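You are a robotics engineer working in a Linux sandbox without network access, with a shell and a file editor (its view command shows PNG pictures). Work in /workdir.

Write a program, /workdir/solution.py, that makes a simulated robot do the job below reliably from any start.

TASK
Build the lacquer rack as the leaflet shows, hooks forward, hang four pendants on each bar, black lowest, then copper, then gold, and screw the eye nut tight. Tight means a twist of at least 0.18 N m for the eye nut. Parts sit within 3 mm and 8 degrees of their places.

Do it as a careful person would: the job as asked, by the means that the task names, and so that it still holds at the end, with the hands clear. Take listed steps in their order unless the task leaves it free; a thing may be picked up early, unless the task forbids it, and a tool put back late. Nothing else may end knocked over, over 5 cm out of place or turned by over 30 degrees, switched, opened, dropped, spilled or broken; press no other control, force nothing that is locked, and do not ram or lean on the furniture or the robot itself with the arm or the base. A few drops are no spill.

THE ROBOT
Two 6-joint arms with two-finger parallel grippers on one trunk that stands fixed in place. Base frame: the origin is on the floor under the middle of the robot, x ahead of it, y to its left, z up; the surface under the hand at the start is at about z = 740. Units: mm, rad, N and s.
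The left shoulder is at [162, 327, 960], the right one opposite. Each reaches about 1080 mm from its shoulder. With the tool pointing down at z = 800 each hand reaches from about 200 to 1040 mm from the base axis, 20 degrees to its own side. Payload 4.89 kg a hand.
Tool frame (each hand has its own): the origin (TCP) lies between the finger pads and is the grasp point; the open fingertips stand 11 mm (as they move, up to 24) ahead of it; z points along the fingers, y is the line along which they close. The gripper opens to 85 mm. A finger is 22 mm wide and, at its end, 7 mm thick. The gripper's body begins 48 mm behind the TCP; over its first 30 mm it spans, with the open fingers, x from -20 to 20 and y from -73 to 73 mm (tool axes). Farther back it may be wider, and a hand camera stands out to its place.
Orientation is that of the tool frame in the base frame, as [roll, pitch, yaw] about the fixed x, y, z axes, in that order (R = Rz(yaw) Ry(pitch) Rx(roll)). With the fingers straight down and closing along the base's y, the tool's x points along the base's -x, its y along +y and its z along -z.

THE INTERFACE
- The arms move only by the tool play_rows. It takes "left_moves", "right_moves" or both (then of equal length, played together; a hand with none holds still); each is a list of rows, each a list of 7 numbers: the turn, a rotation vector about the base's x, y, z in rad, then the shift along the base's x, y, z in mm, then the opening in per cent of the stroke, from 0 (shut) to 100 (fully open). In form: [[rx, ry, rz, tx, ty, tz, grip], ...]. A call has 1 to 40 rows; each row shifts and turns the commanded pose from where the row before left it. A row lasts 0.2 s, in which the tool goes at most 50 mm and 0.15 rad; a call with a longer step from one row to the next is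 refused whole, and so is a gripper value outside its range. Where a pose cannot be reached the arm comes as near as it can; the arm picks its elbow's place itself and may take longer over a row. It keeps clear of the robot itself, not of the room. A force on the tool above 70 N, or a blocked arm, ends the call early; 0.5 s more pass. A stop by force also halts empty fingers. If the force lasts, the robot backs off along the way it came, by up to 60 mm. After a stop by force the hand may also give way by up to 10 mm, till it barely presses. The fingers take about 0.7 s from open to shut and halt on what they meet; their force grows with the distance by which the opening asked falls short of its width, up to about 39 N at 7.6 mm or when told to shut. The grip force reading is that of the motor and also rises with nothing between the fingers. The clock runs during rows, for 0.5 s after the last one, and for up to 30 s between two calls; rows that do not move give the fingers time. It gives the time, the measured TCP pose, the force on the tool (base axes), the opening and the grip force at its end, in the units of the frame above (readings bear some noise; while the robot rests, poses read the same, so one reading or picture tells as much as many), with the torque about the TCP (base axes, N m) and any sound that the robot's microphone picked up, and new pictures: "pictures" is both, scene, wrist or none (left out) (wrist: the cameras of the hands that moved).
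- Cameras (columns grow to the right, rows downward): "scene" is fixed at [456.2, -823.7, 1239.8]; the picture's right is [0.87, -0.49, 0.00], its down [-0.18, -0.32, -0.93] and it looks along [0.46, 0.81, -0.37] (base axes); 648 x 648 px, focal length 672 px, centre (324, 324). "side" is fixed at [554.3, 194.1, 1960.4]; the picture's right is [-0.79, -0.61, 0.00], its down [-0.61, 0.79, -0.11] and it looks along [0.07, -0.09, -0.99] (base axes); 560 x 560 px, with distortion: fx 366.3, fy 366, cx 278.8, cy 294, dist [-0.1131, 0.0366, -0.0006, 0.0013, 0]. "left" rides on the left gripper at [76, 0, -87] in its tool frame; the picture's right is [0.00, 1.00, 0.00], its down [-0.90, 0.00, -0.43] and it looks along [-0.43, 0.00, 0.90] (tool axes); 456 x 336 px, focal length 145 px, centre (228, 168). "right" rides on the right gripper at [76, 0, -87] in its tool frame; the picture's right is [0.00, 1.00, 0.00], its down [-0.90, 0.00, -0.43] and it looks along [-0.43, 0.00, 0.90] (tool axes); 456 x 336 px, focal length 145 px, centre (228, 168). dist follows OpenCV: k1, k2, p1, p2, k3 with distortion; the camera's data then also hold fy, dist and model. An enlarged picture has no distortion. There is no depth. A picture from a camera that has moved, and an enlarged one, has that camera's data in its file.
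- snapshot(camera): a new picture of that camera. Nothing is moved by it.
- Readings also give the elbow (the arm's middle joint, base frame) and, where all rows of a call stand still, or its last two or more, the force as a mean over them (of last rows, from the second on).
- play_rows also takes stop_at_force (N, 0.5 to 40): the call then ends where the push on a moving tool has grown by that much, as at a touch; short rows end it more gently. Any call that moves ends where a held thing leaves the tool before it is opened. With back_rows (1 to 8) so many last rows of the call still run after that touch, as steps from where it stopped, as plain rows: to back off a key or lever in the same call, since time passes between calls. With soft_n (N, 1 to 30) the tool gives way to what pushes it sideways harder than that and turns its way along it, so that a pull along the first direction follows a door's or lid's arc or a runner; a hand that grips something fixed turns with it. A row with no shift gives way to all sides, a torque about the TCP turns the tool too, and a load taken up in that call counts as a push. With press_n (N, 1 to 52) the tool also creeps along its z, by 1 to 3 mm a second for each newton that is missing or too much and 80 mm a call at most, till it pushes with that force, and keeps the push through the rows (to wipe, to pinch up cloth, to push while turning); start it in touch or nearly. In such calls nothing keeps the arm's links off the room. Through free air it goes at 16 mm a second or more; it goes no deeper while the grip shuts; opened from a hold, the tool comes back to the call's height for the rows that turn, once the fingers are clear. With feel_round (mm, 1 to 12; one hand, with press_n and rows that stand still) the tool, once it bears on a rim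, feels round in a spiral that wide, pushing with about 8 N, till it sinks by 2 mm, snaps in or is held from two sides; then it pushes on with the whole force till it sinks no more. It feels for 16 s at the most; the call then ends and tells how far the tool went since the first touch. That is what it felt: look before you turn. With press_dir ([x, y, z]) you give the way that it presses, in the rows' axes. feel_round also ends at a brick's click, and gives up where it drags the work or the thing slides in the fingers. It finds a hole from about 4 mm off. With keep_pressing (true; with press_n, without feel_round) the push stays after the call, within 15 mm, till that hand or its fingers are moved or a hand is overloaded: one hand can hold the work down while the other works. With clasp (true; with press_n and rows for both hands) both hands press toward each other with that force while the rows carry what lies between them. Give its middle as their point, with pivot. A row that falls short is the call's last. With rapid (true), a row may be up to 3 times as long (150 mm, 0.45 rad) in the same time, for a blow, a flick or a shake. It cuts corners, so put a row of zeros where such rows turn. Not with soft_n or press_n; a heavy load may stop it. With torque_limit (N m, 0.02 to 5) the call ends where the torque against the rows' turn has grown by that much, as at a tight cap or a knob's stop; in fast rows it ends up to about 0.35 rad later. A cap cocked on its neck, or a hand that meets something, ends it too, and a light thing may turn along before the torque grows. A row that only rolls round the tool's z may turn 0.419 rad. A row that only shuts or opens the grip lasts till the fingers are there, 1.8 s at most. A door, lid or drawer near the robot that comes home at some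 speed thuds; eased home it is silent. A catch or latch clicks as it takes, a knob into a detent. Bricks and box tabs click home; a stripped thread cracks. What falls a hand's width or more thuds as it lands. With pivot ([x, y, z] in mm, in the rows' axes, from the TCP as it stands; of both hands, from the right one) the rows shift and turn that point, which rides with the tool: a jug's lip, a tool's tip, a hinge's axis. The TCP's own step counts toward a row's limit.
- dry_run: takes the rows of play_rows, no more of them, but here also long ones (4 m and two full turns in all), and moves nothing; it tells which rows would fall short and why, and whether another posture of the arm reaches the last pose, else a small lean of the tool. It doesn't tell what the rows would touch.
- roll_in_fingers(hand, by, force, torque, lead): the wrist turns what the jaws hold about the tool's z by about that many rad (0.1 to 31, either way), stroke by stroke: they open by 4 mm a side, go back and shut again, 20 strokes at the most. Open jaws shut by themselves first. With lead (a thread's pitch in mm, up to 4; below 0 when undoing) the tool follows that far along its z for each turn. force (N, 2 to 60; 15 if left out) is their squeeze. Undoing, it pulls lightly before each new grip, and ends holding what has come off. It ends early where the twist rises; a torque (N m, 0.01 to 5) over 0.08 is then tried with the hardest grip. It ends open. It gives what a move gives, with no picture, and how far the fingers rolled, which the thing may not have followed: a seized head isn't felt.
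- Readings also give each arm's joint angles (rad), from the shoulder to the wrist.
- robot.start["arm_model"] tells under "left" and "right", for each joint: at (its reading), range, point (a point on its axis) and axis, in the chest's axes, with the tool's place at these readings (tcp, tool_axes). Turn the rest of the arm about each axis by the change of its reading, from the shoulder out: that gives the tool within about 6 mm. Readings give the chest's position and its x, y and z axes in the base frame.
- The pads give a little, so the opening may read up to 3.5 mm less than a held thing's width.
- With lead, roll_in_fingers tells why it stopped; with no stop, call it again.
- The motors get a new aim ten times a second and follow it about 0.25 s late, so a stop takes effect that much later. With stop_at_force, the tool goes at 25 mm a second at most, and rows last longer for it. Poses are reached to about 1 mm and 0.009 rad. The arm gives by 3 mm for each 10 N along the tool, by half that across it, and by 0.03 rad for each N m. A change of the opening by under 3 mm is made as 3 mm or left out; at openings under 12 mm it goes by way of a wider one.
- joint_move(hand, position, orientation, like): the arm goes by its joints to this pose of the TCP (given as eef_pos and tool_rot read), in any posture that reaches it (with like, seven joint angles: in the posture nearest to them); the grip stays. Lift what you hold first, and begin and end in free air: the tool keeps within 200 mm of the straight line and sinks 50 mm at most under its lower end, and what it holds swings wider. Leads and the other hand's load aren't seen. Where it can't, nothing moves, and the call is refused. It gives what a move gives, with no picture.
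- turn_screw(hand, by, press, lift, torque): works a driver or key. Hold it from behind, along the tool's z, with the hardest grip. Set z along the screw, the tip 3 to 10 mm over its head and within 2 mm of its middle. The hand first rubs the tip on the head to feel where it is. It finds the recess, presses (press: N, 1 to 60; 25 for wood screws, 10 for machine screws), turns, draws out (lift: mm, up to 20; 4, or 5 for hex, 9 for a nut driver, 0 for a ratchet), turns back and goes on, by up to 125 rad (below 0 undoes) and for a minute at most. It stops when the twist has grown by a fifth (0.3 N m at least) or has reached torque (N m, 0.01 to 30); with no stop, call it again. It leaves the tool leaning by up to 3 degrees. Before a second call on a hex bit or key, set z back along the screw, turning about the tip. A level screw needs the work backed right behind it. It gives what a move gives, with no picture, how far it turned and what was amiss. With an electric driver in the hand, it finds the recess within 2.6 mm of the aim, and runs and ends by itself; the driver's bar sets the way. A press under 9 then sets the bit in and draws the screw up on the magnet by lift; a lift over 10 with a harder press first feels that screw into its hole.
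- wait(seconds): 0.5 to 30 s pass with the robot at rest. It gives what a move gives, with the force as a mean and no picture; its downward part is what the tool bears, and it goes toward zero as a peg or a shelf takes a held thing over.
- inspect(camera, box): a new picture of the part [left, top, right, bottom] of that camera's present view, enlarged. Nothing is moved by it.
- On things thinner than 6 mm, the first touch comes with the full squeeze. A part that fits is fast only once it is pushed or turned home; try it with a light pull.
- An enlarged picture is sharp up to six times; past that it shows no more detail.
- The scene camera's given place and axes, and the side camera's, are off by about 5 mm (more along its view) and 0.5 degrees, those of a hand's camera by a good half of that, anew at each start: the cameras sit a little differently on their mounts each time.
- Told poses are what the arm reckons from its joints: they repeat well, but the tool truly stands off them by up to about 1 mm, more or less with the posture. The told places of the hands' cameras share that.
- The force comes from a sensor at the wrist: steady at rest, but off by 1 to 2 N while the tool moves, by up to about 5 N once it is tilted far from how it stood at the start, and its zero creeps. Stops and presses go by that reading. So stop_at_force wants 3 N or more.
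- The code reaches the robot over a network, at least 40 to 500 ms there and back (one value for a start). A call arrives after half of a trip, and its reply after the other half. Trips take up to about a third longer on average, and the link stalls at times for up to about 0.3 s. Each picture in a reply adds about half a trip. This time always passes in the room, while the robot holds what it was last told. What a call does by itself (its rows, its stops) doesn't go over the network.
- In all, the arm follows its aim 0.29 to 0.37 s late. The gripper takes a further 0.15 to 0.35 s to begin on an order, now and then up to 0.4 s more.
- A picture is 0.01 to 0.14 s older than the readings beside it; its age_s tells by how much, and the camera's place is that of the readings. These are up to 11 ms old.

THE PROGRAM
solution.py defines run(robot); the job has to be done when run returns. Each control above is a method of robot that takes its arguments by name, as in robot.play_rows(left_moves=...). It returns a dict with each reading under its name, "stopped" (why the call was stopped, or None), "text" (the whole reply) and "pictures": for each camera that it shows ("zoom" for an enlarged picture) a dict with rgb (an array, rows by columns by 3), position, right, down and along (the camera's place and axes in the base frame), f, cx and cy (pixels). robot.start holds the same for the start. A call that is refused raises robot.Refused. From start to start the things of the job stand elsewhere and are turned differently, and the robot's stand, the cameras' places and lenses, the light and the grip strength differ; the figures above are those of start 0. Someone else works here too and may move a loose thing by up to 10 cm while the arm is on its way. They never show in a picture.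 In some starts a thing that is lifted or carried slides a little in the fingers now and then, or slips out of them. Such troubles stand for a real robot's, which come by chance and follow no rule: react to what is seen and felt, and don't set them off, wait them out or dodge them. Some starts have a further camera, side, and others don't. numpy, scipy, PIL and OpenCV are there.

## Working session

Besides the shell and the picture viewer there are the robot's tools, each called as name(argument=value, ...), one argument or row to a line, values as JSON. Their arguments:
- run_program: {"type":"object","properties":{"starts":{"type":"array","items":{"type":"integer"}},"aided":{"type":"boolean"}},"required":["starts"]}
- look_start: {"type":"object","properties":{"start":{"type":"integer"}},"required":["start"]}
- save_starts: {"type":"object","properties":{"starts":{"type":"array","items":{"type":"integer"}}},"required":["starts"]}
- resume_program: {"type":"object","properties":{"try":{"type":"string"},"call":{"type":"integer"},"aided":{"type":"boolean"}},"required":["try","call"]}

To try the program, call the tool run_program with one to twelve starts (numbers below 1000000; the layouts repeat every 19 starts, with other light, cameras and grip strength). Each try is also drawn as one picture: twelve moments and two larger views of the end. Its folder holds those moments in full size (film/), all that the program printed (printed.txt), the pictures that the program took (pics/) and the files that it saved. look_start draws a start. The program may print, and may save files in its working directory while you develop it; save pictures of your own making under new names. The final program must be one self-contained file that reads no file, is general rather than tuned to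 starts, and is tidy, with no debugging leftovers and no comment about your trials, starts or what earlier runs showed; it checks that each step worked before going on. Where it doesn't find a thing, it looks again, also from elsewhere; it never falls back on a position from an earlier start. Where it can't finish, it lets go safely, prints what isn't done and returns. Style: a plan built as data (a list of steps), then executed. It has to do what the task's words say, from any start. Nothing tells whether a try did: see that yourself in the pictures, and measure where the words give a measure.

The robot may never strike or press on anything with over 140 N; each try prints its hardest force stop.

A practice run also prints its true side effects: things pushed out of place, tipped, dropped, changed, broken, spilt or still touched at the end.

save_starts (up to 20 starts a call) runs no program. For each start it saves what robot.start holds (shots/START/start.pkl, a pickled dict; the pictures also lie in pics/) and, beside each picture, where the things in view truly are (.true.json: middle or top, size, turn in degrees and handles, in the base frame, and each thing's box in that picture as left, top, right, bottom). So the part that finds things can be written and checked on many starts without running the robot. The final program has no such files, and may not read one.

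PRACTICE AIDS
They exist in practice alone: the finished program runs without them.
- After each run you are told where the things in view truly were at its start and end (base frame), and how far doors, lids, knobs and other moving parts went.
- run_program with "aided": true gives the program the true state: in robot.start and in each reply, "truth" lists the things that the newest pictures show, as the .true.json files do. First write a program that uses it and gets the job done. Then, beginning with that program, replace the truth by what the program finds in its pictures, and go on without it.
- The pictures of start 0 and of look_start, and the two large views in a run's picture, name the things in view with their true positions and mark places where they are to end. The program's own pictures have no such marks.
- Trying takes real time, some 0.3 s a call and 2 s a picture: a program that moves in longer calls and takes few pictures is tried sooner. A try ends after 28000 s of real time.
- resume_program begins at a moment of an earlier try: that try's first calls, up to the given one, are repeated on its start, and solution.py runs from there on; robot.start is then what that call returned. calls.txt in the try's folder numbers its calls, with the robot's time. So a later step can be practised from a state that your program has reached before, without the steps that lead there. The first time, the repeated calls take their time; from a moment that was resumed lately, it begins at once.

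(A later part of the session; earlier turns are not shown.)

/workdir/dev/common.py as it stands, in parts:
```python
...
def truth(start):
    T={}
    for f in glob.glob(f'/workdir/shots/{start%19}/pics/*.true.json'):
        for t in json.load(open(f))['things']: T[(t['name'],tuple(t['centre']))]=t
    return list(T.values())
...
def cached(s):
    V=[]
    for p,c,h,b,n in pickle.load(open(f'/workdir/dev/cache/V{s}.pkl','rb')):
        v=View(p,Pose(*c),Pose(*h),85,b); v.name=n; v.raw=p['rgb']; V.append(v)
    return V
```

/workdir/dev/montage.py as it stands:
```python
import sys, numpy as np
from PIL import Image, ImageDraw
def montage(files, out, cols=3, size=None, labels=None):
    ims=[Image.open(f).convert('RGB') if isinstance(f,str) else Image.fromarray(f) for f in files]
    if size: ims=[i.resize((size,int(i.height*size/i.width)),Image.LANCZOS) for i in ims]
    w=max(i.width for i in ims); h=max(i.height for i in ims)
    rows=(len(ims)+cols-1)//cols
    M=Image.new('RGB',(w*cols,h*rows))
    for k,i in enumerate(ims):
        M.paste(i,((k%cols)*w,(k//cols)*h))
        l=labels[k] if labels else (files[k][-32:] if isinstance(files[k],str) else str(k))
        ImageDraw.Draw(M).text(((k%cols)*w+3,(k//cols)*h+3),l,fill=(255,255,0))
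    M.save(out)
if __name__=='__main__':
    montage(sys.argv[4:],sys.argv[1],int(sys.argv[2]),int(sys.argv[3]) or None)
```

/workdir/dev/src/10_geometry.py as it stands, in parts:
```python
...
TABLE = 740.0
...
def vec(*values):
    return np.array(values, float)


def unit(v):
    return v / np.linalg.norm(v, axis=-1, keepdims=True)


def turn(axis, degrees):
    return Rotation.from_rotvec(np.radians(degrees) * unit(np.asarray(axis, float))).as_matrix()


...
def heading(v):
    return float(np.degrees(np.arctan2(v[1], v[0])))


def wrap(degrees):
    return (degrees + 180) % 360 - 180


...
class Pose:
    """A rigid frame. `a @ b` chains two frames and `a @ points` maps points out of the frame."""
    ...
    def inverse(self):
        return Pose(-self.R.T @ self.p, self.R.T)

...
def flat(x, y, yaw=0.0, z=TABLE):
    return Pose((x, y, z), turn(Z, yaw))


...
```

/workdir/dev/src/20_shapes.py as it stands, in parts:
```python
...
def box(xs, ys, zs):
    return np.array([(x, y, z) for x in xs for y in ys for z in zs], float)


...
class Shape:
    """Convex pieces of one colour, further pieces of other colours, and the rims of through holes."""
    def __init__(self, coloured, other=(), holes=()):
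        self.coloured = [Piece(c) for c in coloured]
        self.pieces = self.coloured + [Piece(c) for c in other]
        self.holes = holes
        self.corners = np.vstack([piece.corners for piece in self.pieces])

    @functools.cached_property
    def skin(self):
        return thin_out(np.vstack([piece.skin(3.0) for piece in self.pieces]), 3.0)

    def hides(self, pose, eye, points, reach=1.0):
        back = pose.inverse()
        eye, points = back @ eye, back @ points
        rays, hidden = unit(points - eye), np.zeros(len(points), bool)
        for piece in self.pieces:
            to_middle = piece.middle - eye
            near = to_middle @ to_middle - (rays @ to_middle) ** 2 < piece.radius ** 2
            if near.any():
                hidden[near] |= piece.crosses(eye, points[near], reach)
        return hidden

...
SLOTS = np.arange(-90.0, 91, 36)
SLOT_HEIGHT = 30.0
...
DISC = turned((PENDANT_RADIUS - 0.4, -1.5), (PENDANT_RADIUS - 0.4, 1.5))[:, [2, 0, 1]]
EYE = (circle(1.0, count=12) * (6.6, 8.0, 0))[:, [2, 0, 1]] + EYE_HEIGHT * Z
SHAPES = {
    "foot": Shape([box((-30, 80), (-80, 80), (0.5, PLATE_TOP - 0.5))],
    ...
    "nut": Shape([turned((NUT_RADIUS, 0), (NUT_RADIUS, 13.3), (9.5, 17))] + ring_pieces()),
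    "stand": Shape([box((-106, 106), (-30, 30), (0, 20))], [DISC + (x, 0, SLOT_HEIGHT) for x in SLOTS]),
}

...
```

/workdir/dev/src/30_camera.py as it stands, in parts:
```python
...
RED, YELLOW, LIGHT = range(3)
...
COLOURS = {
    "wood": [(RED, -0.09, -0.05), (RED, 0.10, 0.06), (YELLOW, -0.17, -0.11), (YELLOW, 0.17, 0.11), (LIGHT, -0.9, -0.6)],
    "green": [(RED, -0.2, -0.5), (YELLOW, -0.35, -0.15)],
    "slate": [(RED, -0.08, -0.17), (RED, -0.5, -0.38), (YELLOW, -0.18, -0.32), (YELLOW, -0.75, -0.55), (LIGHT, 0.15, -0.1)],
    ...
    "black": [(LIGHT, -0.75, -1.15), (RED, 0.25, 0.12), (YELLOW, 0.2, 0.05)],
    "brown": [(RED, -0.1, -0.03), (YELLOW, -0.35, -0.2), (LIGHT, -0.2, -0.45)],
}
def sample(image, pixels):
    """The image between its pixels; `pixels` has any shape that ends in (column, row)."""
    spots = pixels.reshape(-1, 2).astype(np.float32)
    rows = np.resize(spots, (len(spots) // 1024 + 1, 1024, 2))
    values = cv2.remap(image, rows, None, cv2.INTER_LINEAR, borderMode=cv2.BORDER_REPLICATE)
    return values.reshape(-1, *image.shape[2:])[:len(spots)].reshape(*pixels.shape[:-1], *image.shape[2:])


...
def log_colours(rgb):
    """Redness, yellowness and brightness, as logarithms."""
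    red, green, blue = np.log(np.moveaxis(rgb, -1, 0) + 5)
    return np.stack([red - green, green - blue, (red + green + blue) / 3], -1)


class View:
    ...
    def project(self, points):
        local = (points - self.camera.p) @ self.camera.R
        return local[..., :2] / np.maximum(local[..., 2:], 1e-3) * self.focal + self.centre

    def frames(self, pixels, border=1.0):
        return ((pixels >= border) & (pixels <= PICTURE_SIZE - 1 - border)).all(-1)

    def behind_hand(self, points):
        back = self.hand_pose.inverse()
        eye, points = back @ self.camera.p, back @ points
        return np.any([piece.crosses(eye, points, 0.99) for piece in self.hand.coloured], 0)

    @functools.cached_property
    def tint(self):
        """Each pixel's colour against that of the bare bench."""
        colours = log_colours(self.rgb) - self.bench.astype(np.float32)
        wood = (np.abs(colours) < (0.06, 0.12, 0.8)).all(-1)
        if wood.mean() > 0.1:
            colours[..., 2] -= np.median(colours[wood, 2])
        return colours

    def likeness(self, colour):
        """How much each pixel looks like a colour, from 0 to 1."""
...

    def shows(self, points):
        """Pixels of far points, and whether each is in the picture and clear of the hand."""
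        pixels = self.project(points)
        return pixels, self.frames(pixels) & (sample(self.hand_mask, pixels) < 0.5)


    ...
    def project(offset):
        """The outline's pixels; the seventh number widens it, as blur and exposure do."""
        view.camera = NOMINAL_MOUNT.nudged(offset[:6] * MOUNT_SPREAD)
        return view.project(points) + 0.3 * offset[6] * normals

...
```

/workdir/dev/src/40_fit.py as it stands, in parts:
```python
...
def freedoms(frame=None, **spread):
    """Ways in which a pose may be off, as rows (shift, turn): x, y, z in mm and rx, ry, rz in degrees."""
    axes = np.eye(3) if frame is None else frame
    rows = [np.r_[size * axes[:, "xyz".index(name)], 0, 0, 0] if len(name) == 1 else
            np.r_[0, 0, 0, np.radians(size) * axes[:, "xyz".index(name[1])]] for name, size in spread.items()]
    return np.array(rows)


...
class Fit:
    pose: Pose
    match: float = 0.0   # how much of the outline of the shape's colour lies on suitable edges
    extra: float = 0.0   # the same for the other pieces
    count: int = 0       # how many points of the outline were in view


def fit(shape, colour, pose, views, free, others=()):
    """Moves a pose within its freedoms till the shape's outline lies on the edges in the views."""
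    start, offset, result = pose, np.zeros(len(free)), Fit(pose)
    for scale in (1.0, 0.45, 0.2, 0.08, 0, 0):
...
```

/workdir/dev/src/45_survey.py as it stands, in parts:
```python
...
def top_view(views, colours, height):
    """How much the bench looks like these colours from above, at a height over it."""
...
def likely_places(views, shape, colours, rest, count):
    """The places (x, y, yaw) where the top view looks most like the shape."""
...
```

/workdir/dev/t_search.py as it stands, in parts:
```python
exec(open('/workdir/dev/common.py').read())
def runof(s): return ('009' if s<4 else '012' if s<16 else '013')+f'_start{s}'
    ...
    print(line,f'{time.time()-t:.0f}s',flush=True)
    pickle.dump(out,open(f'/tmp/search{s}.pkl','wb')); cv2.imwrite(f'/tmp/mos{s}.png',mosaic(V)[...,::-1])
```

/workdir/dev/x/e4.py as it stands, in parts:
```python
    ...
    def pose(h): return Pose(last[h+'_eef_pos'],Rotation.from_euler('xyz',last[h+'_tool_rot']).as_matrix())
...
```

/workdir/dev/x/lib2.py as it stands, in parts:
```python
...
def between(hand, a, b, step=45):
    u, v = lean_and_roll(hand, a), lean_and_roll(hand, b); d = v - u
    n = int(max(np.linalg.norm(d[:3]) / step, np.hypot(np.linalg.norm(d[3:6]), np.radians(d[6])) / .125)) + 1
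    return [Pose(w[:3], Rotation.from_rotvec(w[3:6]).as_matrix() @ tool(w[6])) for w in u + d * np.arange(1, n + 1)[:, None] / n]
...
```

```bash
cd /workdir; cat > /tmp/t3.py <<'EOF'
exec(open('/workdir/dev/common.py').read())
for s in map(int,sys.argv[1:]):
    V=cached(s); T=[t for t in truth(s) if 'pend' in t['name']]
    xs=sorted({t['centre'][0] for t in T}); ys=sorted({t['centre'][1] for t in T}); cx=(xs[0]+xs[-1])/2
    if xs[-1]-xs[0]<179: cx=round((cx-45)/50)*50+45
    names={tuple(t['centre'][:2]):t['name'][0] for t in T}
    out=[]
    for y in ys:
        for x in cx+SLOTS:
            c=vec(x,y,770); S=[]
            face=np.array([(0,a,b) for a in (-19,-15,-11,11,15,19) for b in (0,4,8,12,16) if a*a+b*b<22**2],float)
            for v in V:
                side=np.sign(v.camera.p[0]-x); P=c+face+(1.5*side,0,0)
                px,ok=v.shows(P); ray=unit(v.camera.p-c)
                ok&=~SHAPES['pendant'].hides(Pose(c+(36*side,0,0)),v.camera.p,P)
                if abs(ray[0])>.2 and ray[2]>.6: S.append(sample(v.tint,px[ok]))
            S=np.vstack(S); out.append((names.get((x,y),'g'),np.median(S,0),len(S)))
    print(s,' '.join(f"{n}({m[0]:.2f},{m[1]:.2f},{m[2]:.1f})" for n,m,k in sorted(out,key=lambda o:o[0])).replace('0.','.'),min(k for _,_,k in out))
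EOF
python3 /tmp/t3.py 0 3 6 7 10 11 16
```

```text
0 b(.04,-.13,-1.7) b(.01,-.19,-1.7) b(.01,-.11,-1.5) b(.01,-.14,-1.6) c(.48,.21,-.8) c(.54,.27,-.9) c(.52,.23,-.8) c(.52,.31,-.9) g(.12,.62,-.7) g(.11,.60,-.7) g(.10,.58,-.6) g(.12,.65,-.7) 52
3 b(.05,-.17,-1.8) b(.02,-.21,-1.9) b(.03,-.12,-1.6) b(.01,-.19,-1.7) c(.60,.27,-1.0) c(.54,.22,-1.0) c(.49,.18,-.8) c(.54,.27,-.7) g(.12,.63,-.8) g(.12,.70,-.8) g(.08,.54,-.6) g(.12,.61,-.6) 39
6 b(.04,-.16,-1.9) b(.04,-.16,-1.8) b(.03,-.15,-1.8) b(-.01,-.19,-1.6) c(.52,.28,-.7) c(.46,.20,-.9) c(.48,.21,-.9) c(.52,.26,-.9) g(.09,.54,-.7) g(.11,.60,-.7) g(.08,.53,-.6) g(.11,.60,-.7) 49
7 b(.12,-.12,-2.0) b(.02,-.22,-1.9) b(.03,-.08,-1.6) b(.01,-.17,-1.8) c(.54,.34,-1.1) c(.59,.37,-1.0) c(.55,.33,-.9) c(.55,.35,-.9) g(.12,.68,-.8) g(.10,.61,-.6) g(.11,.60,-.7) g(.11,.67,-.6) 51
10 b(.02,-.19,-1.6) b(-.01,-.21,-1.8) b(.04,-.10,-1.6) b(.02,-.18,-1.7) c(.56,.33,-.8) c(.51,.22,-.8) c(.48,.25,-1.0) c(.56,.28,-.8) g(.11,.63,-.7) g(.10,.61,-.5) g(.13,.73,-.7) g(.11,.58,-.7) 52
11 b(.05,-.15,-1.8) b(.03,-.20,-1.9) b(.04,-.06,-1.7) b(.03,-.10,-1.6) c(.51,.27,-.7) c(.50,.24,-1.0) c(.50,.21,-.8) c(.53,.23,-.8) g(.11,.54,-.8) g(.10,.55,-.6) g(.11,.63,-.6) g(.11,.60,-.6) 52
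16 b(.06,-.16,-1.8) b(.09,-.15,-1.9) b(.04,-.11,-1.6) b(.05,-.14,-1.9) c(.50,.26,-.8) c(.52,.28,-.8) c(.55,.33,-.9) c(.48,.24,-.8) g(.10,.60,-.6) g(.11,.64,-.9) g(.11,.62,-.6) g(.12,.64,-.7) 52
```

```bash
cd /workdir; cat > /tmp/t4.py <<'EOF'
exec(open('/workdir/dev/common.py').read())
def stands(s):
    T=[t for t in truth(s) if 'pend' in t['name']]
    xs=sorted({t['centre'][0] for t in T}); ys=sorted({t['centre'][1] for t in T}); cx=round(((xs[0]+xs[-1])/2-45)/50)*50+45
    return [(cx,y) for y in ys]
ims=[]
for s in range(19):
    V=cached(s); S=np.array(stands(s)); line=f'{s}: '
    for cols,h in ((["brown","black","copper","gold"],30),):
        P=likely_places(V,SHAPES['stand'],cols,RESTS['stand'][0],3)
        line+=' '.join(str((np.array(p[:2])-S[np.argmin(abs(S[:,1]-p[1]))]).round())+f'{p[2]:.0f}' for p in P)+' | '
        if s in (2,7,9,16): ims.append((top_view(V,cols,h)[::-1,::-1][60:300,100:430]*255).clip(0,255).astype('u1'))
    print(line)
cv2.imwrite('dev/v/m1.png',np.hstack(ims))
V=cached(7); v=V[4]
print([np.median(sample(v.tint,v.project(vec(645,135,760)+box((-18,18,54,-54),(-25,25),[0]))),0) for v in V if v.frames(v.project(vec(645,135,760)),40)])
EOF
python3 /tmp/t4.py
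```

```text
0: [-2.  5.]0 [-5.  5.]0 [-618.   90.]60 | 
1: [-2. 10.]0 [5. 8.]0 [-570.  185.]60 | 
2: [8. 8.]0 [ 2. 10.]0 [ 388. -188.]90 | 
3: [2. 8.]0 [-2. 10.]0 [-575.   75.]174 | 
4: [2. 2.]0 [-5.  0.]0 [ -15. -390.]18 | 
5: [8. 2.]0 [0. 2.]0 [ -18. -392.]12 | 
6: [2. 2.]6 [-10.  -2.]0 [50.  0.]6 | 
7: [48. 10.]6 [10. 10.]0 [10.  8.]0 | 
8: [10.  8.]0 [0. 5.]0 [-10.   8.]0 | 
9: [5. 8.]0 [-2. 10.]0 [60. 10.]0 | 
10: [-2. 10.]0 [ 5. 10.]0 [ 402. -105.]0 | 
11: [2. 2.]0 [-5.  5.]0 [ -22. -388.]24 | 
12: [5. 2.]0 [0. 2.]0 [62.  0.]174 | 
13: [2. 8.]0 [ 0. 10.]0 [  35. -312.]168 | 
14: [0. 5.]0 [-5.  5.]0 [  15. -398.]60 | 
15: [ 0. 10.]0 [5. 8.]0 [ 445. -218.]0 | 
16: [8. 5.]0 [8. 8.]0 [-52.   8.]0 | 
17: [2. 2.]6 [-5. -2.]0 [  18. -300.]120 | 
18: [5. 0.]0 [0. 2.]0 [ -20. -392.]12 | 
[array([ 0.05, -0.02, -0.56], dtype=float32), array([ 0.06,  0.1 , -0.81], dtype=float32), array([ 0.11,  0.09, -0.89], dtype=float32), array([ 0.03, -0.03, -0.51], dtype=float32)]
```

View /workdir/dev/v/m1.png

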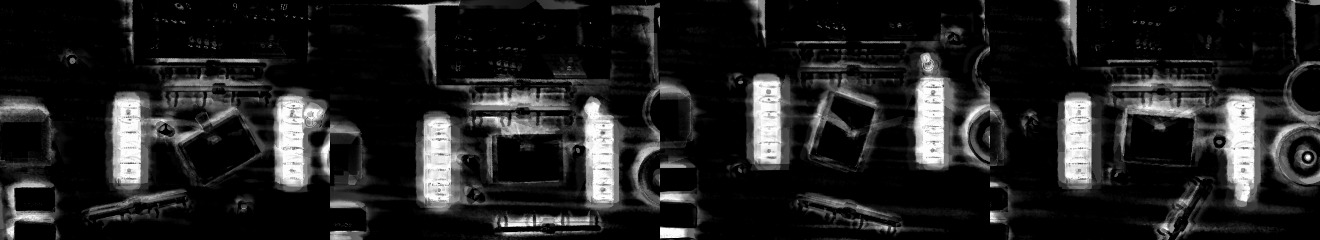

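```bash
cd /workdir; python3 - <<'EOF'
import re
p='dev/src/30_camera.py'; s=open(p).read()
s=s.replace('''"brown": [(RED, -0.1, -0.03), (YELLOW, -0.35, -0.2), (LIGHT, -0.2, -0.45)],''','''"brown": [(RED, -0.06, 0.02), (YELLOW, -0.35, -0.2), (LIGHT, -0.3, -0.6)],''')
s=s.replace('''(LIGHT, -0.9, -0.6)],
    "green"''','''(LIGHT, -0.9, -0.6)],
    "green"''')
open(p,'w').write(s)
p='dev/src/20_shapes.py'; s=open(p).read()
s=s.replace('''    "stand": Shape([box((-106, 106), (-30, 30), (0, 20))], [DISC + (x, 0, SLOT_HEIGHT) for x in SLOTS]),
''','''    "stand": Shape([STAND]),
    "stocked stand": Shape([STAND], [DISC + (x, 0, SLOT_HEIGHT) for x in SLOTS]),
''')
s=s.replace('''SHAPES = {''','''STAND = box((-106, 106), (-30, 30), (0, 20))
SHAPES = {''')
open(p,'w').write(s)
EOF
cat > dev/src/45_survey.py <<'EOF'


# ---------------------------------------------------------------- finding things on the bench

CELL = 2.5
BENCH = np.stack(np.meshgrid(np.arange(200, 1200, CELL), np.arange(-660, 660, CELL), [TABLE], indexing="ij"), -1)[:, :, 0]


@dataclass
class Rest:
    """A way in which a kind of thing lies on the bench."""
    name: str
    pose: Pose            # the thing's frame when its middle is over the origin, at yaw zero
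    yaw_step: float       # how finely its top view must be turned to find it
    twins: tuple = (0,)   # turns that give nearly the same top view


RESTS = {
    "stocked stand": [Rest("upright", Pose(), 6)],
    "foot": [Rest("upright", Pose((-25, 0, 0)), 6, (0, 180))],
    "bar": [Rest("upright", Pose(), 3, (0, 180))],
    "sleeve": [Rest("upright", Pose(), 360), Rest("lying", Pose((-27, 0, 13), turn(Y, 90)), 15)],
    "nut": [Rest("lying", Pose((-17, 0, 16.5), turn(Y, 108.6)), 30, tuple(range(0, 360, 45))),
            Rest("upright", Pose(), 360, (0, 45, 90, 135))],
    "pendant": [Rest("lying", Pose((0, 0, 1.5), turn(Y, -90)), 360, tuple(range(0, 360, 60)))],
}
PENDANT_TINTS = {"black": (0.03, -0.15, -1.75), "copper": (0.53, 0.27, -0.85), "gold": (0.11, 0.62, -0.68)}


def bench_colour(views):
    """The commonest colour that a camera sees in the bench's plane."""
    seen = []
    for view in views:
        pixels, shown = view.shows(BENCH[100:320:4, 80:-80:4].reshape(-1, 3))
        seen.append(log_colours(sample(view.rgb, pixels[shown])))
    seen = np.vstack(seen)
    seen = seen[(seen[:, RED] > 0.03) & (seen[:, YELLOW] > 0.15)]
    near = (np.abs(seen - np.median(seen, 0)) < (0.08, 0.15, 1.0)).all(1)
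    return np.median(seen[near], 0)


def top_view(views, colours, height):
    """How much the bench looks like these colours from above, at a height over it."""
    points = BENCH + height * Z
    total, weight = np.zeros((2, *BENCH.shape[:2]), np.float32)
    for view in views:
        pixels, shown = view.shows(points)
        steep = shown * np.abs(unit(points - view.camera.p)[..., 2]) ** 4
        total += steep * sample(np.max([view.likeness(colour) for colour in colours], 0), pixels)
        weight += steep
    return total / (weight + 0.02)


def likely_places(views, shape, colours, rest, area, count):
    """The places (x, y, yaw) within an area where the top view looks most like the shape."""
    bodies = [rest.pose @ piece.corners for piece in shape.coloured]
    corners = np.vstack(bodies)
    picture = top_view(views, colours, (corners[:, 2].max() + corners[:, 2].min()) / 2)
    half = int(np.linalg.norm(corners[:, :2], axis=1).max() / CELL) + 8
    yaws, scores = np.arange(0, 180, rest.yaw_step), []
    for yaw in yaws:
        stamp = np.zeros((2 * half + 1, 2 * half + 1), np.uint8)
        for body in bodies:
            cells = (body @ turn(Z, yaw).T)[:, 1::-1] / CELL + half
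            cv2.fillConvexPoly(stamp, cv2.convexHull((cells * 16).astype(np.int32)), 1, shift=4)
        away = ndimage.distance_transform_edt(stamp == 0)
        around = (away > 2) & (away < 7)
        scores.append(cv2.filter2D(picture, -1, stamp / stamp.sum() - around / around.sum()))
    best = np.max(scores, 0) * area
    peaks = np.argwhere((best == ndimage.maximum_filter(best, 11)) & (best > 0.08))
    peaks = sorted(map(tuple, peaks), key=lambda cell: -best[cell])[:count]
    return [(*BENCH[cell][:2], yaws[np.argmax([score[cell] for score in scores])]) for cell in peaks]


def spot(views, kind, colour, rest, x, y, yaw, others=(), spread=4.0):
    """The best fit of a thing that rests near a place, among the twins of its rest."""
    shape, place = SHAPES[kind], vec(x, y, TABLE + 15)
    views = [view for view in views if view.frames(view.project(place), -20)]
    views = sorted(views, key=lambda view: np.linalg.norm(view.camera.p - place) / view.focal)[:4]
    size = np.linalg.norm((rest.pose @ shape.corners)[:, :2], axis=1).max()
    free = freedoms(x=spread, y=spread, rz=np.degrees(spread / size) * 1.2)
    if kind == "sleeve" and rest.name == "upright":
        free = free[:2]
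    fits = [fit(shape, colour, flat(x, y, yaw + twin) @ rest.pose, views, free, others) for twin in rest.twins]
    return max(fits, key=lambda found: found.score)


def search(views, kind, colour, area, count, others=(), rests=None):
    """Fits of the things of a kind that the views show within an area, the best first."""
    colours = [colour, *PENDANT_TINTS] if kind == "stocked stand" else [colour]
    found = [spot(views, kind, colour, rest, *place, others) for rest in rests or RESTS[kind]
             for place in likely_places(views, SHAPES[kind], colours, rest, area, count)]
    distinct = []
    for one in sorted(found, key=lambda one: -one.score):
        skin = one.pose @ SHAPES[kind].skin
        if all(SHAPES[kind].distance(other.pose.inverse() @ skin) > 0 for other in distinct):
            distinct.append(one)
    return distinct


def pendant_colour(views, pose):
    """The colour of the pendant that stands in a slot, or None if none is seen there."""
    face = np.array([(0, y, z) for y in (-19, -15, -11, 11, 15, 19) for z in range(0, 17, 4) if math.hypot(y, z) < 22])
    seen = [np.zeros((0, 3))]
    for view in views:
        ray = unit(pose.inverse() @ view.camera.p)
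        if abs(ray[0]) > 0.2 and ray[2] > 0.6:
            pixels, shown = view.shows(pose @ face)
            shown &= ~SHAPES["pendant"].hides(pose @ Pose(36 * np.sign(ray[0]) * X), view.camera.p, pose @ face)
            seen.append(sample(view.tint, pixels[shown]))
    seen = np.vstack(seen)
    if len(seen) < 10:
        return None
    misses = {colour: np.linalg.norm((np.median(seen, 0) - tint) * (1, 0.7, 0.35)) for colour, tint in PENDANT_TINTS.items()}
    colour = min(misses, key=misses.get)
    return colour if misses[colour] < 0.27 else None
EOF
python3 - <<'EOF'
p='/workdir/dev/src/40_fit.py'; s=open(p).read()
s=s.replace('''    count: int = 0       # how many points of the outline were in view
''','''    count: int = 0       # how many points of the outline were in view

    @property
    def score(self):
        return self.match + self.extra / 2
''')
open(p,'w').write(s)
p='/workdir/dev/src/20_shapes.py'; s=open(p).read()
s=s.replace('''        self.corners = np.vstack([piece.corners for piece in self.pieces])

''','''        self.corners = np.vstack([piece.corners for piece in self.pieces])
        self.low = np.array([piece.corners.min(0) for piece in self.pieces])
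        self.high = np.array([piece.corners.max(0) for piece in self.pieces])

    def distance(self, points, limit=20.0):
        """A lower bound of the distance to the nearest of the points, told up to a limit."""
        points = points[((points > self.low.min(0) - limit) & (points < self.high.max(0) + limit)).all(1)]
        for piece, low, high in zip(self.pieces, self.low, self.high):
            if limit <= 0 or not len(points):
                break
            near = points[((points > low - limit) & (points < high + limit)).all(1)]
            if len(near):
                limit = min(limit, piece.distance(near).min())
        return limit

''')
open(p,'w').write(s)
EOF
cat > /tmp/t5.py <<'EOF'
exec(open('/workdir/dev/common.py').read())
def stands(s):
    T=[t for t in truth(s) if 'pend' in t['name']]
    xs=sorted({t['centre'][0] for t in T}); ys=sorted({t['centre'][1] for t in T}); cx=round(((xs[0]+xs[-1])/2-45)/50)*50+45
    return [(cx,y) for y in ys]
for s in map(int,sys.argv[1:]):
    t=time.time(); V=cached(s); S=np.array(stands(s)); line=f'{s}: '
    area=(BENCH[...,0]>330)&(abs(BENCH[...,1])<560)
    F=search(V,'stocked stand','brown',area,4)
    line+=' '.join(str((f.pose.p[:2]-S[np.argmin(abs(S[:,1]-f.pose.p[1]))]).round())+f'{wrap(2*heading(f.pose.R[:,0]))/2:.0f} {f.score:.2f}' for f in F[:3])
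    line+=' '+' '.join(''.join((pendant_colour(V,f.pose@Pose((x,0,30))) or '-')[0] for x in SLOTS) for f in F[:2])
    F=search(V,'sleeve','white',area,12); line+=' sl '+' '.join(f'{f.score:.2f}'+'L'*int(f.pose.R[2,2]<.5) for f in F[:5])
    F=search(V,'nut','gold',area,3); line+=' nut '+' '.join(f'{f.score:.2f}'+'U'*int(f.pose.R[2,2]>.5) for f in F[:2])+f' yaw {heading(F[0].pose.R[:,2]):.0f}'
    print(line,f'{time.time()-t:.0f}s')
EOF
export OMP_NUM_THREADS=1 OPENBLAS_NUM_THREADS=1
(python3 /tmp/t5.py 0 1 2 3 4 5 6 7 8 9 > /tmp/a.txt 2>&1 &  python3 /tmp/t5.py 10 11 12 13 14 15 16 17 18 > /tmp/b.txt 2>&1; wait); cat /tmp/a.txt /tmp/b.txt
```

```text
0: [-0.  0.]0 1.09 [-1.  1.]0 1.00 [  -9. -314.]13 0.21 cbgcbg bgcbgc sl 0.91 0.90 0.86 0.49L 0.48L nut 0.82 0.44U yaw -63 4s
1: [-1.  0.]0 1.16 [-0.  0.]-0 1.08 bgcbgc cbgcbg sl 0.95 0.93 0.93 0.47L 0.43L nut 0.67 0.41U yaw -168 4s
2: [-0. -0.]-0 1.19 [-1. -0.]-0 1.09 [ 401. -190.]89 0.15 bgcbgc cbgcbg sl 0.96 0.96 0.89 0.46L 0.45 nut 0.76 0.44U yaw 150 4s
3: [-0.  0.]0 1.19 [0. 0.]-0 1.09 bgcbgc cbgcbg sl 0.97 0.96 0.90 0.51L 0.49L nut 0.83 0.41U yaw 93 4s
4: [-0.  0.]-0 1.08 [-1. -0.]0 1.01 [  22. -371.]48 0.17 cbgcbg bgcbgc sl 0.91 0.89 0.84 0.50L 0.47L nut 0.87 0.43U yaw -45 4s
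5: [-0.  0.]-0 1.18 [-0. -0.]-0 1.00 [ -17. -316.]19 0.14 cbgcbg bgcbgc sl 0.94 0.88 0.84 0.52 0.50 nut 0.90 0.44U yaw -12 4s
6: [-0.  0.]-0 1.12 [1. 0.]-0 1.01 [ -32. -318.]89 0.12 cbgcbg bgcbgc sl 0.93 0.92 0.89 0.51L 0.45L nut 0.88 0.66U yaw 137 4s
7: [-0.  0.]0 1.12 [-1. -0.]-0 0.99 [  -3. -287.]-56 0.15 cbgcbg bgcbgc sl 0.90 0.86 0.81 0.52L 0.46L nut 0.86 0.65U yaw 147 4s
8: [0. 1.]0 1.13 [-1.  0.]0 0.98 [  26. -311.]2 0.25 cbgcbg bgcbgc sl 0.91 0.82 0.80 0.51L 0.45L nut 0.84 0.41U yaw 68 4s
9: [0. 0.]0 1.07 [-0.  0.]0 0.93 [ 450. -225.]-2 0.29 cbgcbg bgcbgc sl 0.95 0.84 0.84 0.54L 0.49L nut 0.79 0.42U yaw -157 4s
10: [-2. -0.]-0 1.11 [-2. -0.]-0 0.95 [ 402. -103.]2 0.20 bgcbgc cbgcbg sl 0.82 0.80 0.73 0.53L 0.50L nut 0.86 0.43U yaw -56 4s
11: [-0. -0.]0 1.10 [-0. -1.]-0 0.97 [  24. -313.]-0 0.32 cbgcbg bgcbgc sl 0.94 0.91 0.90 0.52L 0.52L nut 0.90 0.43U yaw 48 4s
12: [1. 1.]-0 1.04 [-0.  0.]0 0.99 [  27. -365.]49 0.18 cbgcbg bgcbgc sl 0.93 0.83 0.80 0.53L 0.47 nut 0.83 0.44U yaw -123 4s
13: [ 1. -0.]0 1.18 [-0.  0.]-0 1.01 bgcbgc cbgcbg sl 0.91 0.91 0.85 0.50L 0.47L nut 0.84 0.44U yaw -77 4s
14: [ 1. -1.]0 1.16 [ 0. -0.]0 0.94 [  26. -321.]-9 0.35 cbgcbg bgcbgc sl 0.92 0.89 0.80 0.49 0.45L nut 0.75 0.45U yaw 175 4s
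15: [1. 0.]0 1.05 [1. 0.]0 1.03 [ 440. -223.]0 0.24 cbgcbg bgcbgc sl 0.92 0.90 0.89 0.58L 0.49L nut 0.80 0.42U yaw 162 4s
16: [-0.  0.]-0 0.95 [-1. -0.]0 0.90 [  27. -311.]2 0.24 cbgcbg bgcbgc sl 0.91 0.90 0.86 0.53L 0.41L nut 0.87 0.42U yaw -20 4s
17: [-1.  0.]-0 1.13 [-1.  0.]0 1.00 [ -44. -360.]67 0.23 cbgcbg bgcbgc sl 0.91 0.89 0.86 0.52L 0.47L nut 0.81 0.70U yaw -155 4s
18: [-0.  1.]-0 1.12 [-0. -0.]0 0.97 [  26. -367.]49 0.16 cbgcbg bgcbgc sl 0.92 0.91 0.90 0.53L 0.52L nut 0.87 0.44U yaw 80 4s
```

```bash
cd /workdir; python3 - <<'EOF'
p='/workdir/dev/src/30_camera.py'; s=open(p).read()
old=s[s.index("    @functools.cached_property\n    def hand_mask"):s.index("    def shows(self")]
new='''    def silhouette(self, bodies, grow):
        """A mask of convex bodies, each given by its corners, grown by some pixels."""
        mask = np.zeros(self.rgb.shape[:2], np.float32)
        for corners in bodies:
            if ((corners - self.camera.p) @ self.camera.R[:, 2]).min() > 1:
                pixels = np.clip(self.project(corners), -9000, 9000)
                cv2.fillConvexPoly(mask, cv2.convexHull(pixels.round().astype(np.int32)), 1.0)
        return cv2.dilate(mask, np.ones((2 * grow + 1, 2 * grow + 1), np.uint8))

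    @functools.cached_property
    def hand_mask(self):
        return self.silhouette([self.hand_pose @ piece.corners for piece in self.hand.coloured], 2)

'''
s=s.replace(old,new); open(p,'w').write(s)
EOF
cat > dev/src/50_world.py <<'EOF'


# ---------------------------------------------------------------- what is on the bench

KIT = (("foot", "slate", 1), ("bar", "green", 3), ("sleeve", "white", 3), ("nut", "gold", 1))
GOOD_MATCH = 0.6


@dataclass(eq=False)
class Thing:
    kind: str
    colour: str
    pose: Pose
    placed: bool = False   # whether it is a part of the rack by now

    @property
    def shape(self):
        return SHAPES[self.kind]

    @property
    def name(self):
        return f"{self.colour} pendant" if self.kind == "pendant" else self.kind


def overlap(a, b):
    return (np.linalg.norm(a.pose.p - b.pose.p) < 300
            and a.shape.distance(a.pose.inverse() @ (b.pose @ b.shape.skin), 1.0) < -1.0)


def carve(views, things):
    """The skin of the clutter: the space over covered bench through which the views see no bare wood."""
    floor, heights = BENCH[::3, ::3], np.arange(0, 330, 3 * CELL)
    space = floor[:, :, None] + heights[:, None] * Z
    bodies = [thing.pose @ piece.corners for thing in things for piece in thing.shape.pieces]
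    seen, open_ = np.zeros((2, *space.shape[:3]), np.uint8)
    for view in views:
        clear = np.maximum(view.likeness("wood") > 0.4, view.silhouette(bodies, 4))
        clear = cv2.erode(cv2.medianBlur(clear.astype(np.float32), 3), np.ones((3, 3), np.uint8))
        pixels, shown = view.shows(space)
        seen += shown
        open_ += shown & (sample(clear, pixels) > 0.5)
    solid = open_ < np.clip(seen, 1, 2)
    bare = ~solid[..., 0]
    past_edge = np.logical_or.accumulate(ndimage.binary_opening(bare, np.ones((5, 5))), 0)
    solid &= ndimage.binary_dilation(~bare & past_edge, iterations=2)[..., None] & past_edge[..., None]
    lumps, _ = ndimage.label(solid)
    solid &= np.isin(lumps, lumps[..., 0][ndimage.binary_opening(solid[..., 0], np.ones((2, 2)))])
    skin = solid & ~ndimage.binary_erosion(solid, border_value=1)
    return space[skin], ndimage.distance_transform_edt(past_edge & ~solid.any(2)) * 3 * CELL


class World:
    """The things of the job, the clutter round them and the free bench between."""

    def __init__(self):
        self.things, self.clutter, self.elbow_room = [], np.zeros((0, 3)), None

    def all(self, kind):
        return [thing for thing in self.things if thing.kind == kind]

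    def around(self, thing):
        """The shapes and poses of the things that may hide a thing."""
        return [(other.shape, other.pose) for other in self.things
                if other is not thing and np.linalg.norm(other.pose.p[:2] - thing.pose.p[:2]) < 260]

    def add(self, thing):
        if not any(overlap(other, thing) for other in self.things):
            self.things.append(thing)

    def read(self, views):
        """Finds all that is not a part of the rack yet."""
        self.things = [thing for thing in self.things if thing.placed]
        rack = [(thing.shape, thing.pose) for thing in self.things]
        wood = ndimage.binary_opening(top_view(views, ["wood"], 0) > 0.5, np.ones((9, 9)))
        area = np.logical_or.accumulate(wood, 0) & np.logical_or.accumulate(wood[::-1], 0)[::-1]
        for stand in search(views, "stocked stand", "brown", area, 4, rack)[:2]:
            if stand.score > GOOD_MATCH:
                self.things.append(Thing("stand", "brown", stand.pose))
                for x in SLOTS:
                    pose = stand.pose @ Pose((x, 0, SLOT_HEIGHT))
                    if colour := pendant_colour(views, pose):
                        self.things.append(Thing("pendant", colour, pose))
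        for kind, colour, count in KIT + tuple(("pendant", colour, 4) for colour in PENDANT_TINTS):
            def short():
                return sum((thing.kind, thing.colour) == (kind, colour) for thing in self.things) < count
            for found in search(views, kind, colour, area, 4 * count, rack) if short() else ():
                if found.match > GOOD_MATCH and short():
                    self.add(Thing(kind, colour, found.pose))
        self.clutter, self.elbow_room = carve(views, self.things)
EOF
cat > /tmp/t6.py <<'EOF'
exec(open('/workdir/dev/common.py').read())
import collections
for s in map(int,sys.argv[1:]):
    t=time.time(); V=cached(s); W=World(); W.read(V)
    print(s,dict(collections.Counter(t.kind for t in W.things)),len(W.clutter),f'{time.time()-t:.0f}s')
    pickle.dump(([(t.kind,t.colour,t.pose.p,t.pose.R) for t in W.things],W.clutter,W.elbow_room),open(f'dev/cache/W{s}.pkl','wb'))
    H=np.zeros((134,176)); i=((W.clutter[:,:2]-(200,-660))/7.5).round().astype(int); np.maximum.at(H,(i[:,0],i[:,1]),W.clutter[:,2]-735)
    H[(W.elbow_room==0)&(H==0)]=330
    im=cv2.applyColorMap((H/330*255).clip(0,255).astype('u1'),cv2.COLORMAP_TURBO); im=cv2.resize(im,None,fx=3,fy=3,interpolation=0)[:400,:528][::-1,::-1]
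    m=cv2.imread(f'/tmp/mos{s}.png'); mask=cv2.resize((H>0).astype('u1'),None,fx=3,fy=3,interpolation=0)[:400,:528][::-1,::-1]>0
    m[mask]=(m[mask]*.3+im[mask]*.7).astype('u1'); cv2.putText(m,str(s),(5,20),0,.7,(0,255,255),2); cv2.imwrite(f'/tmp/cl{s}.png',m)
EOF
export OMP_NUM_THREADS=1 OPENBLAS_NUM_THREADS=1
(python3 /tmp/t6.py 0 1 2 3 4 5 6 7 8 9 > /tmp/a.txt 2>&1 &  python3 /tmp/t6.py 10 11 12 13 14 15 16 17 18 > /tmp/b.txt 2>&1; wait); cat /tmp/a.txt /tmp/b.txt | tr -d "'" | cut -c1-110
python3 - <<'EOF'
import cv2,numpy as np
sub=[cv2.imread(f'/tmp/cl{s}.png') for s in (0,1,2,3,6,8,9,12,14)]
cv2.imwrite('/workdir/dev/v/m1.png',np.vstack([np.hstack(sub[i:i+3]) for i in range(0,len(sub),3)]))
EOF
```

```text
0 {stand: 2, pendant: 12, foot: 1, bar: 2, sleeve: 3, nut: 1} 28892 9s
1 {stand: 2, pendant: 12, foot: 1, bar: 2, sleeve: 3, nut: 1} 35451 8s
2 {stand: 2, pendant: 12, foot: 1, bar: 3, sleeve: 3, nut: 1} 32724 10s
3 {stand: 2, pendant: 12, foot: 1, bar: 3, sleeve: 3, nut: 1} 38994 8s
4 {stand: 2, pendant: 12, foot: 1, bar: 3, sleeve: 3, nut: 1} 35243 8s
5 {stand: 2, pendant: 12, foot: 1, bar: 2, sleeve: 3, nut: 1} 36336 9s
6 {stand: 2, pendant: 12, foot: 1, bar: 2, sleeve: 3, nut: 1} 34427 9s
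7 {stand: 2, pendant: 12, foot: 1, bar: 3, sleeve: 3, nut: 1} 31622 9s
8 {stand: 2, pendant: 12, foot: 1, bar: 3, sleeve: 3, nut: 1} 35464 8s
9 {stand: 2, pendant: 12, foot: 1, bar: 3, sleeve: 3, nut: 1} 35076 9s
10 {stand: 2, pendant: 12, foot: 1, bar: 3, sleeve: 3, nut: 1} 34889 9s
11 {stand: 2, pendant: 12, foot: 1, bar: 3, sleeve: 3, nut: 1} 33566 10s
12 {stand: 2, pendant: 12, foot: 1, bar: 2, sleeve: 3, nut: 1} 36315 10s
13 {stand: 2, pendant: 12, foot: 1, bar: 3, sleeve: 3, nut: 1} 34129 8s
14 {stand: 2, pendant: 12, foot: 1, bar: 3, sleeve: 3, nut: 1} 30044 8s
15 {stand: 2, pendant: 12, foot: 1, bar: 3, sleeve: 2, nut: 1} 35016 9s
16 {stand: 2, pendant: 12, foot: 1, bar: 2, sleeve: 3, nut: 1} 35475 9s
17 {stand: 2, pendant: 12, foot: 1, bar: 2, sleeve: 3, nut: 1} 34559 9s
18 {stand: 2, pendant: 12, foot: 1, bar: 2, sleeve: 3, nut: 1} 36380 9s
```

View /workdir/dev/v/m1.png

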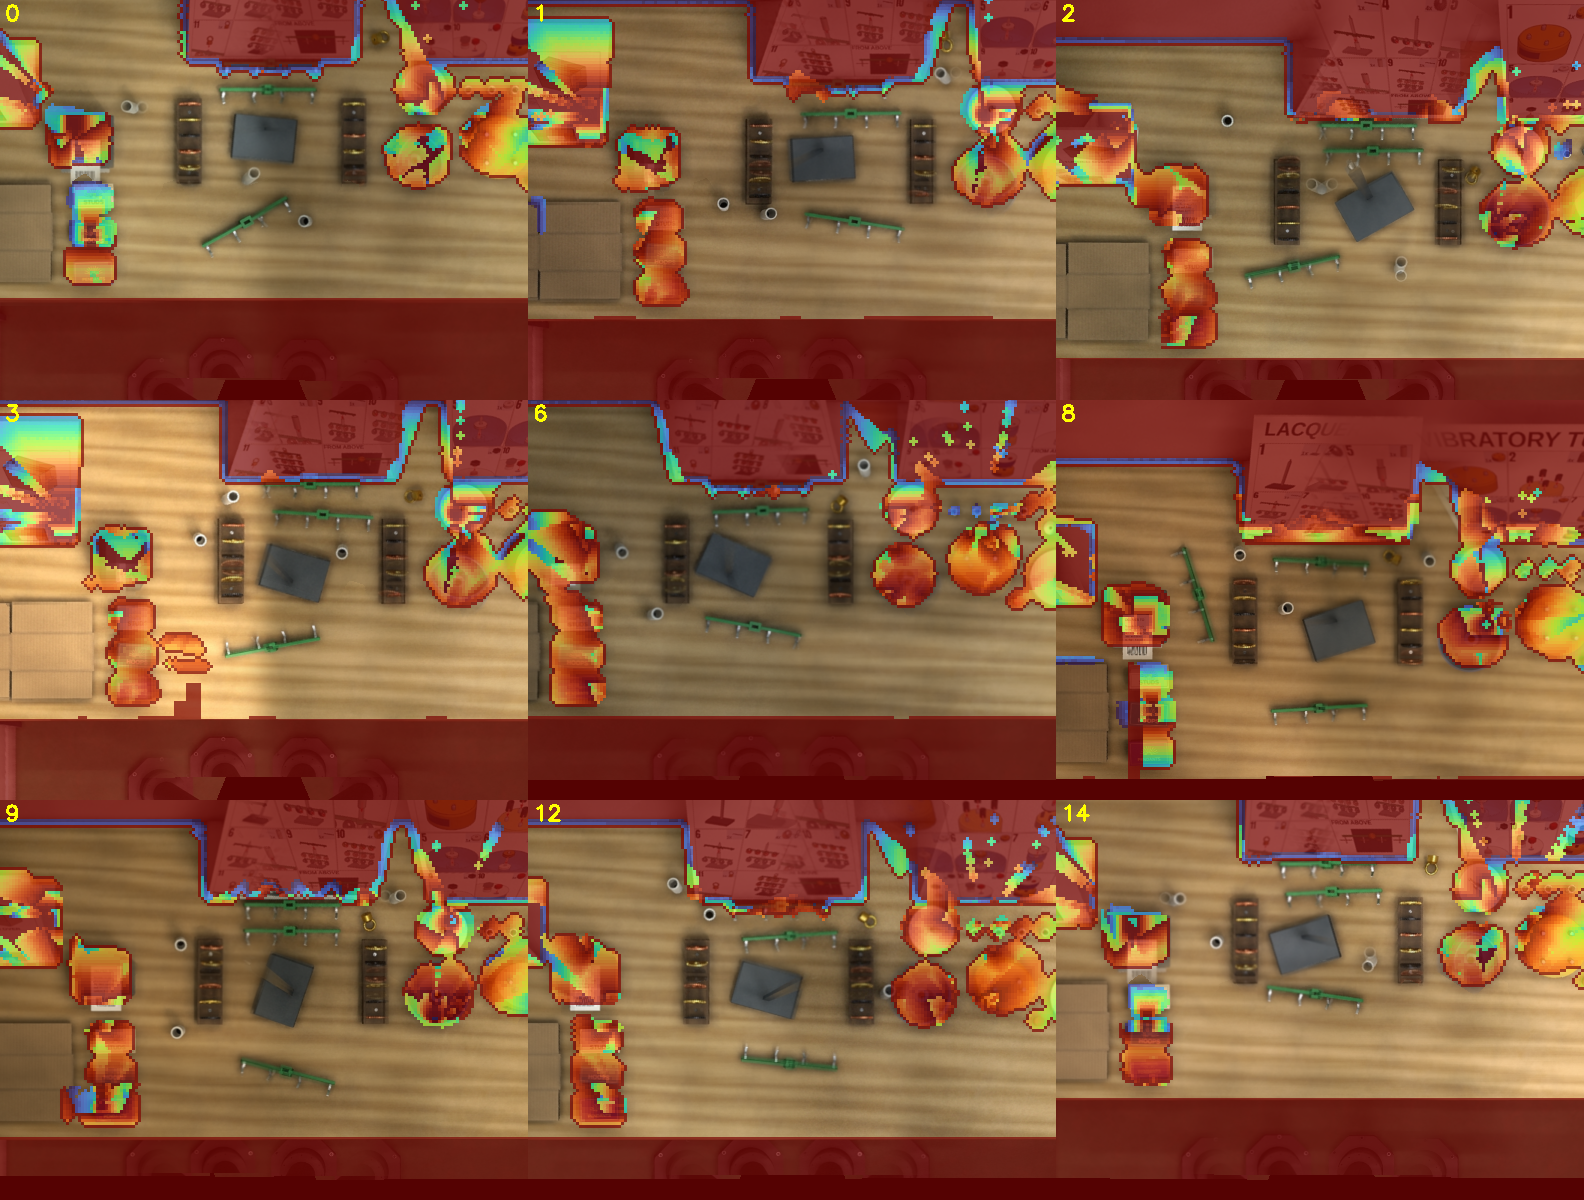

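```bash
cd /workdir; python3 - <<'EOF'
p='/workdir/dev/src/50_world.py'; s=open(p).read()
old=s[s.index("def carve("):s.index("class World")]
new='''def carve(views, things):
    """For each cell of the bench, the height under which no view sees through to bare wood."""
    heights = np.arange(0, 330, 3 * CELL)
    space = FLOOR[:, :, None] + heights[:, None] * Z
    bodies = [thing.pose @ piece.corners for thing in things for piece in thing.shape.pieces]
    solid = np.ones(space.shape[:3], bool)
    for view in views:
        clear = np.maximum(view.likeness("wood") > 0.4, view.silhouette(bodies, 4)).astype(np.float32)
        clear = cv2.erode(cv2.medianBlur(clear, 3), np.ones((3, 3), np.uint8))
        pixels, shown = view.shows(space)
        solid &= ~(shown & (sample(clear, pixels) > 0.5))
    return np.logical_and.accumulate(solid, 2).sum(2) * 3 * CELL


'''
s=s.replace(old,new)
s=s.replace("GOOD_MATCH = 0.6\n","GOOD_MATCH = 0.6\nFLOOR = BENCH[::3, ::3]\n")
s=s.replace('''        area = np.logical_or.accumulate(wood, 0) & np.logical_or.accumulate(wood[::-1], 0)[::-1]
''','''        area = ndimage.binary_closing(np.logical_or.accumulate(wood, 0), np.ones((1, 61)), border_value=1)
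''')
s=s.replace('''        self.clutter, self.elbow_room = carve(views, self.things)
''','''        self.heights = carve(views, self.things) * area[::3, ::3]
        self.elbow_room = ndimage.distance_transform_edt(area[::3, ::3] & (self.heights == 0)) * 3 * CELL
        solid = np.arange(0, 330, 3 * CELL) < ndimage.maximum_filter(self.heights, 2)[..., None]
        cells = np.argwhere(solid & ~ndimage.binary_erosion(solid, border_value=1))
        self.clutter = FLOOR[0, 0] + cells * 3 * CELL - (CELL, CELL, 0)
''')
open(p,'w').write(s)
p='/workdir/dev/src/30_camera.py'; s=open(p).read()
s=s.replace('''        wood = (np.abs(colours)''','''        glare = self.rgb[..., :2] > 243
        colours[..., :2] = np.where(glare & (self.rgb[..., 2:] < 225), np.maximum(colours[..., :2], 0), colours[..., :2])
        wood = (np.abs(colours)''')
open(p,'w').write(s)
EOF
python3 - <<'EOF'
exec(open('/workdir/dev/common.py').read())
V=cached(3)
for v in V:
    px,sh=v.shows(vec(540,200,740)[None]+box((0,-80),(0,40),[0]))
    if sh.all(): print(v.name,sample(v.rgb,px).round().tolist(),sample(v.tint,px)[0],v.bench)
EOF
cat > /tmp/r6.sh <<'EOF'
export OMP_NUM_THREADS=1 OPENBLAS_NUM_THREADS=1
(python3 /tmp/t6.py 0 1 2 3 4 5 6 7 8 9 > /tmp/a.txt 2>&1 &  python3 /tmp/t6.py 10 11 12 13 14 15 16 17 18 > /tmp/b.txt 2>&1; wait); cat /tmp/a.txt /tmp/b.txt | grep -v "'stand': 2, 'pendant': 12, 'foot': 1, 'bar': 3, 'sleeve': 3, 'nut': 1"; tail -1 /tmp/a.txt
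python3 - <<'EOG'
import cv2,numpy as np
sub=[cv2.imread(f'/tmp/cl{s}.png') for s in (0,1,3,6,9,12)]
cv2.imwrite('/workdir/dev/v/m1.png',np.vstack([np.hstack(sub[i:i+3]) for i in range(0,len(sub),3)]))
EOG
EOF
bash /tmp/r6.sh
```

```text
left [[253.0, 208.0, 133.0], [255.0, 210.0, 137.0], [240.0, 186.0, 113.0], [233.0, 181.0, 113.0]] [ 0.   -0.01  0.2 ] [0.24 0.44 5.13]
left [[254.0, 204.0, 129.0], [252.0, 204.0, 126.0], [236.0, 181.0, 108.0], [231.0, 177.0, 108.0]] [0.   0.01 0.05] [0.24 0.44 5.13]
left [[255.0, 227.0, 151.0], [254.0, 229.0, 156.0], [253.0, 200.0, 128.0], [250.0, 196.0, 128.0]] [ 0.   -0.04  0.27] [0.24 0.44 5.13]
9 {'stand': 2, 'pendant': 12, 'foot': 1, 'bar': 3, 'sleeve': 3, 'nut': 1} 21824 8s
```

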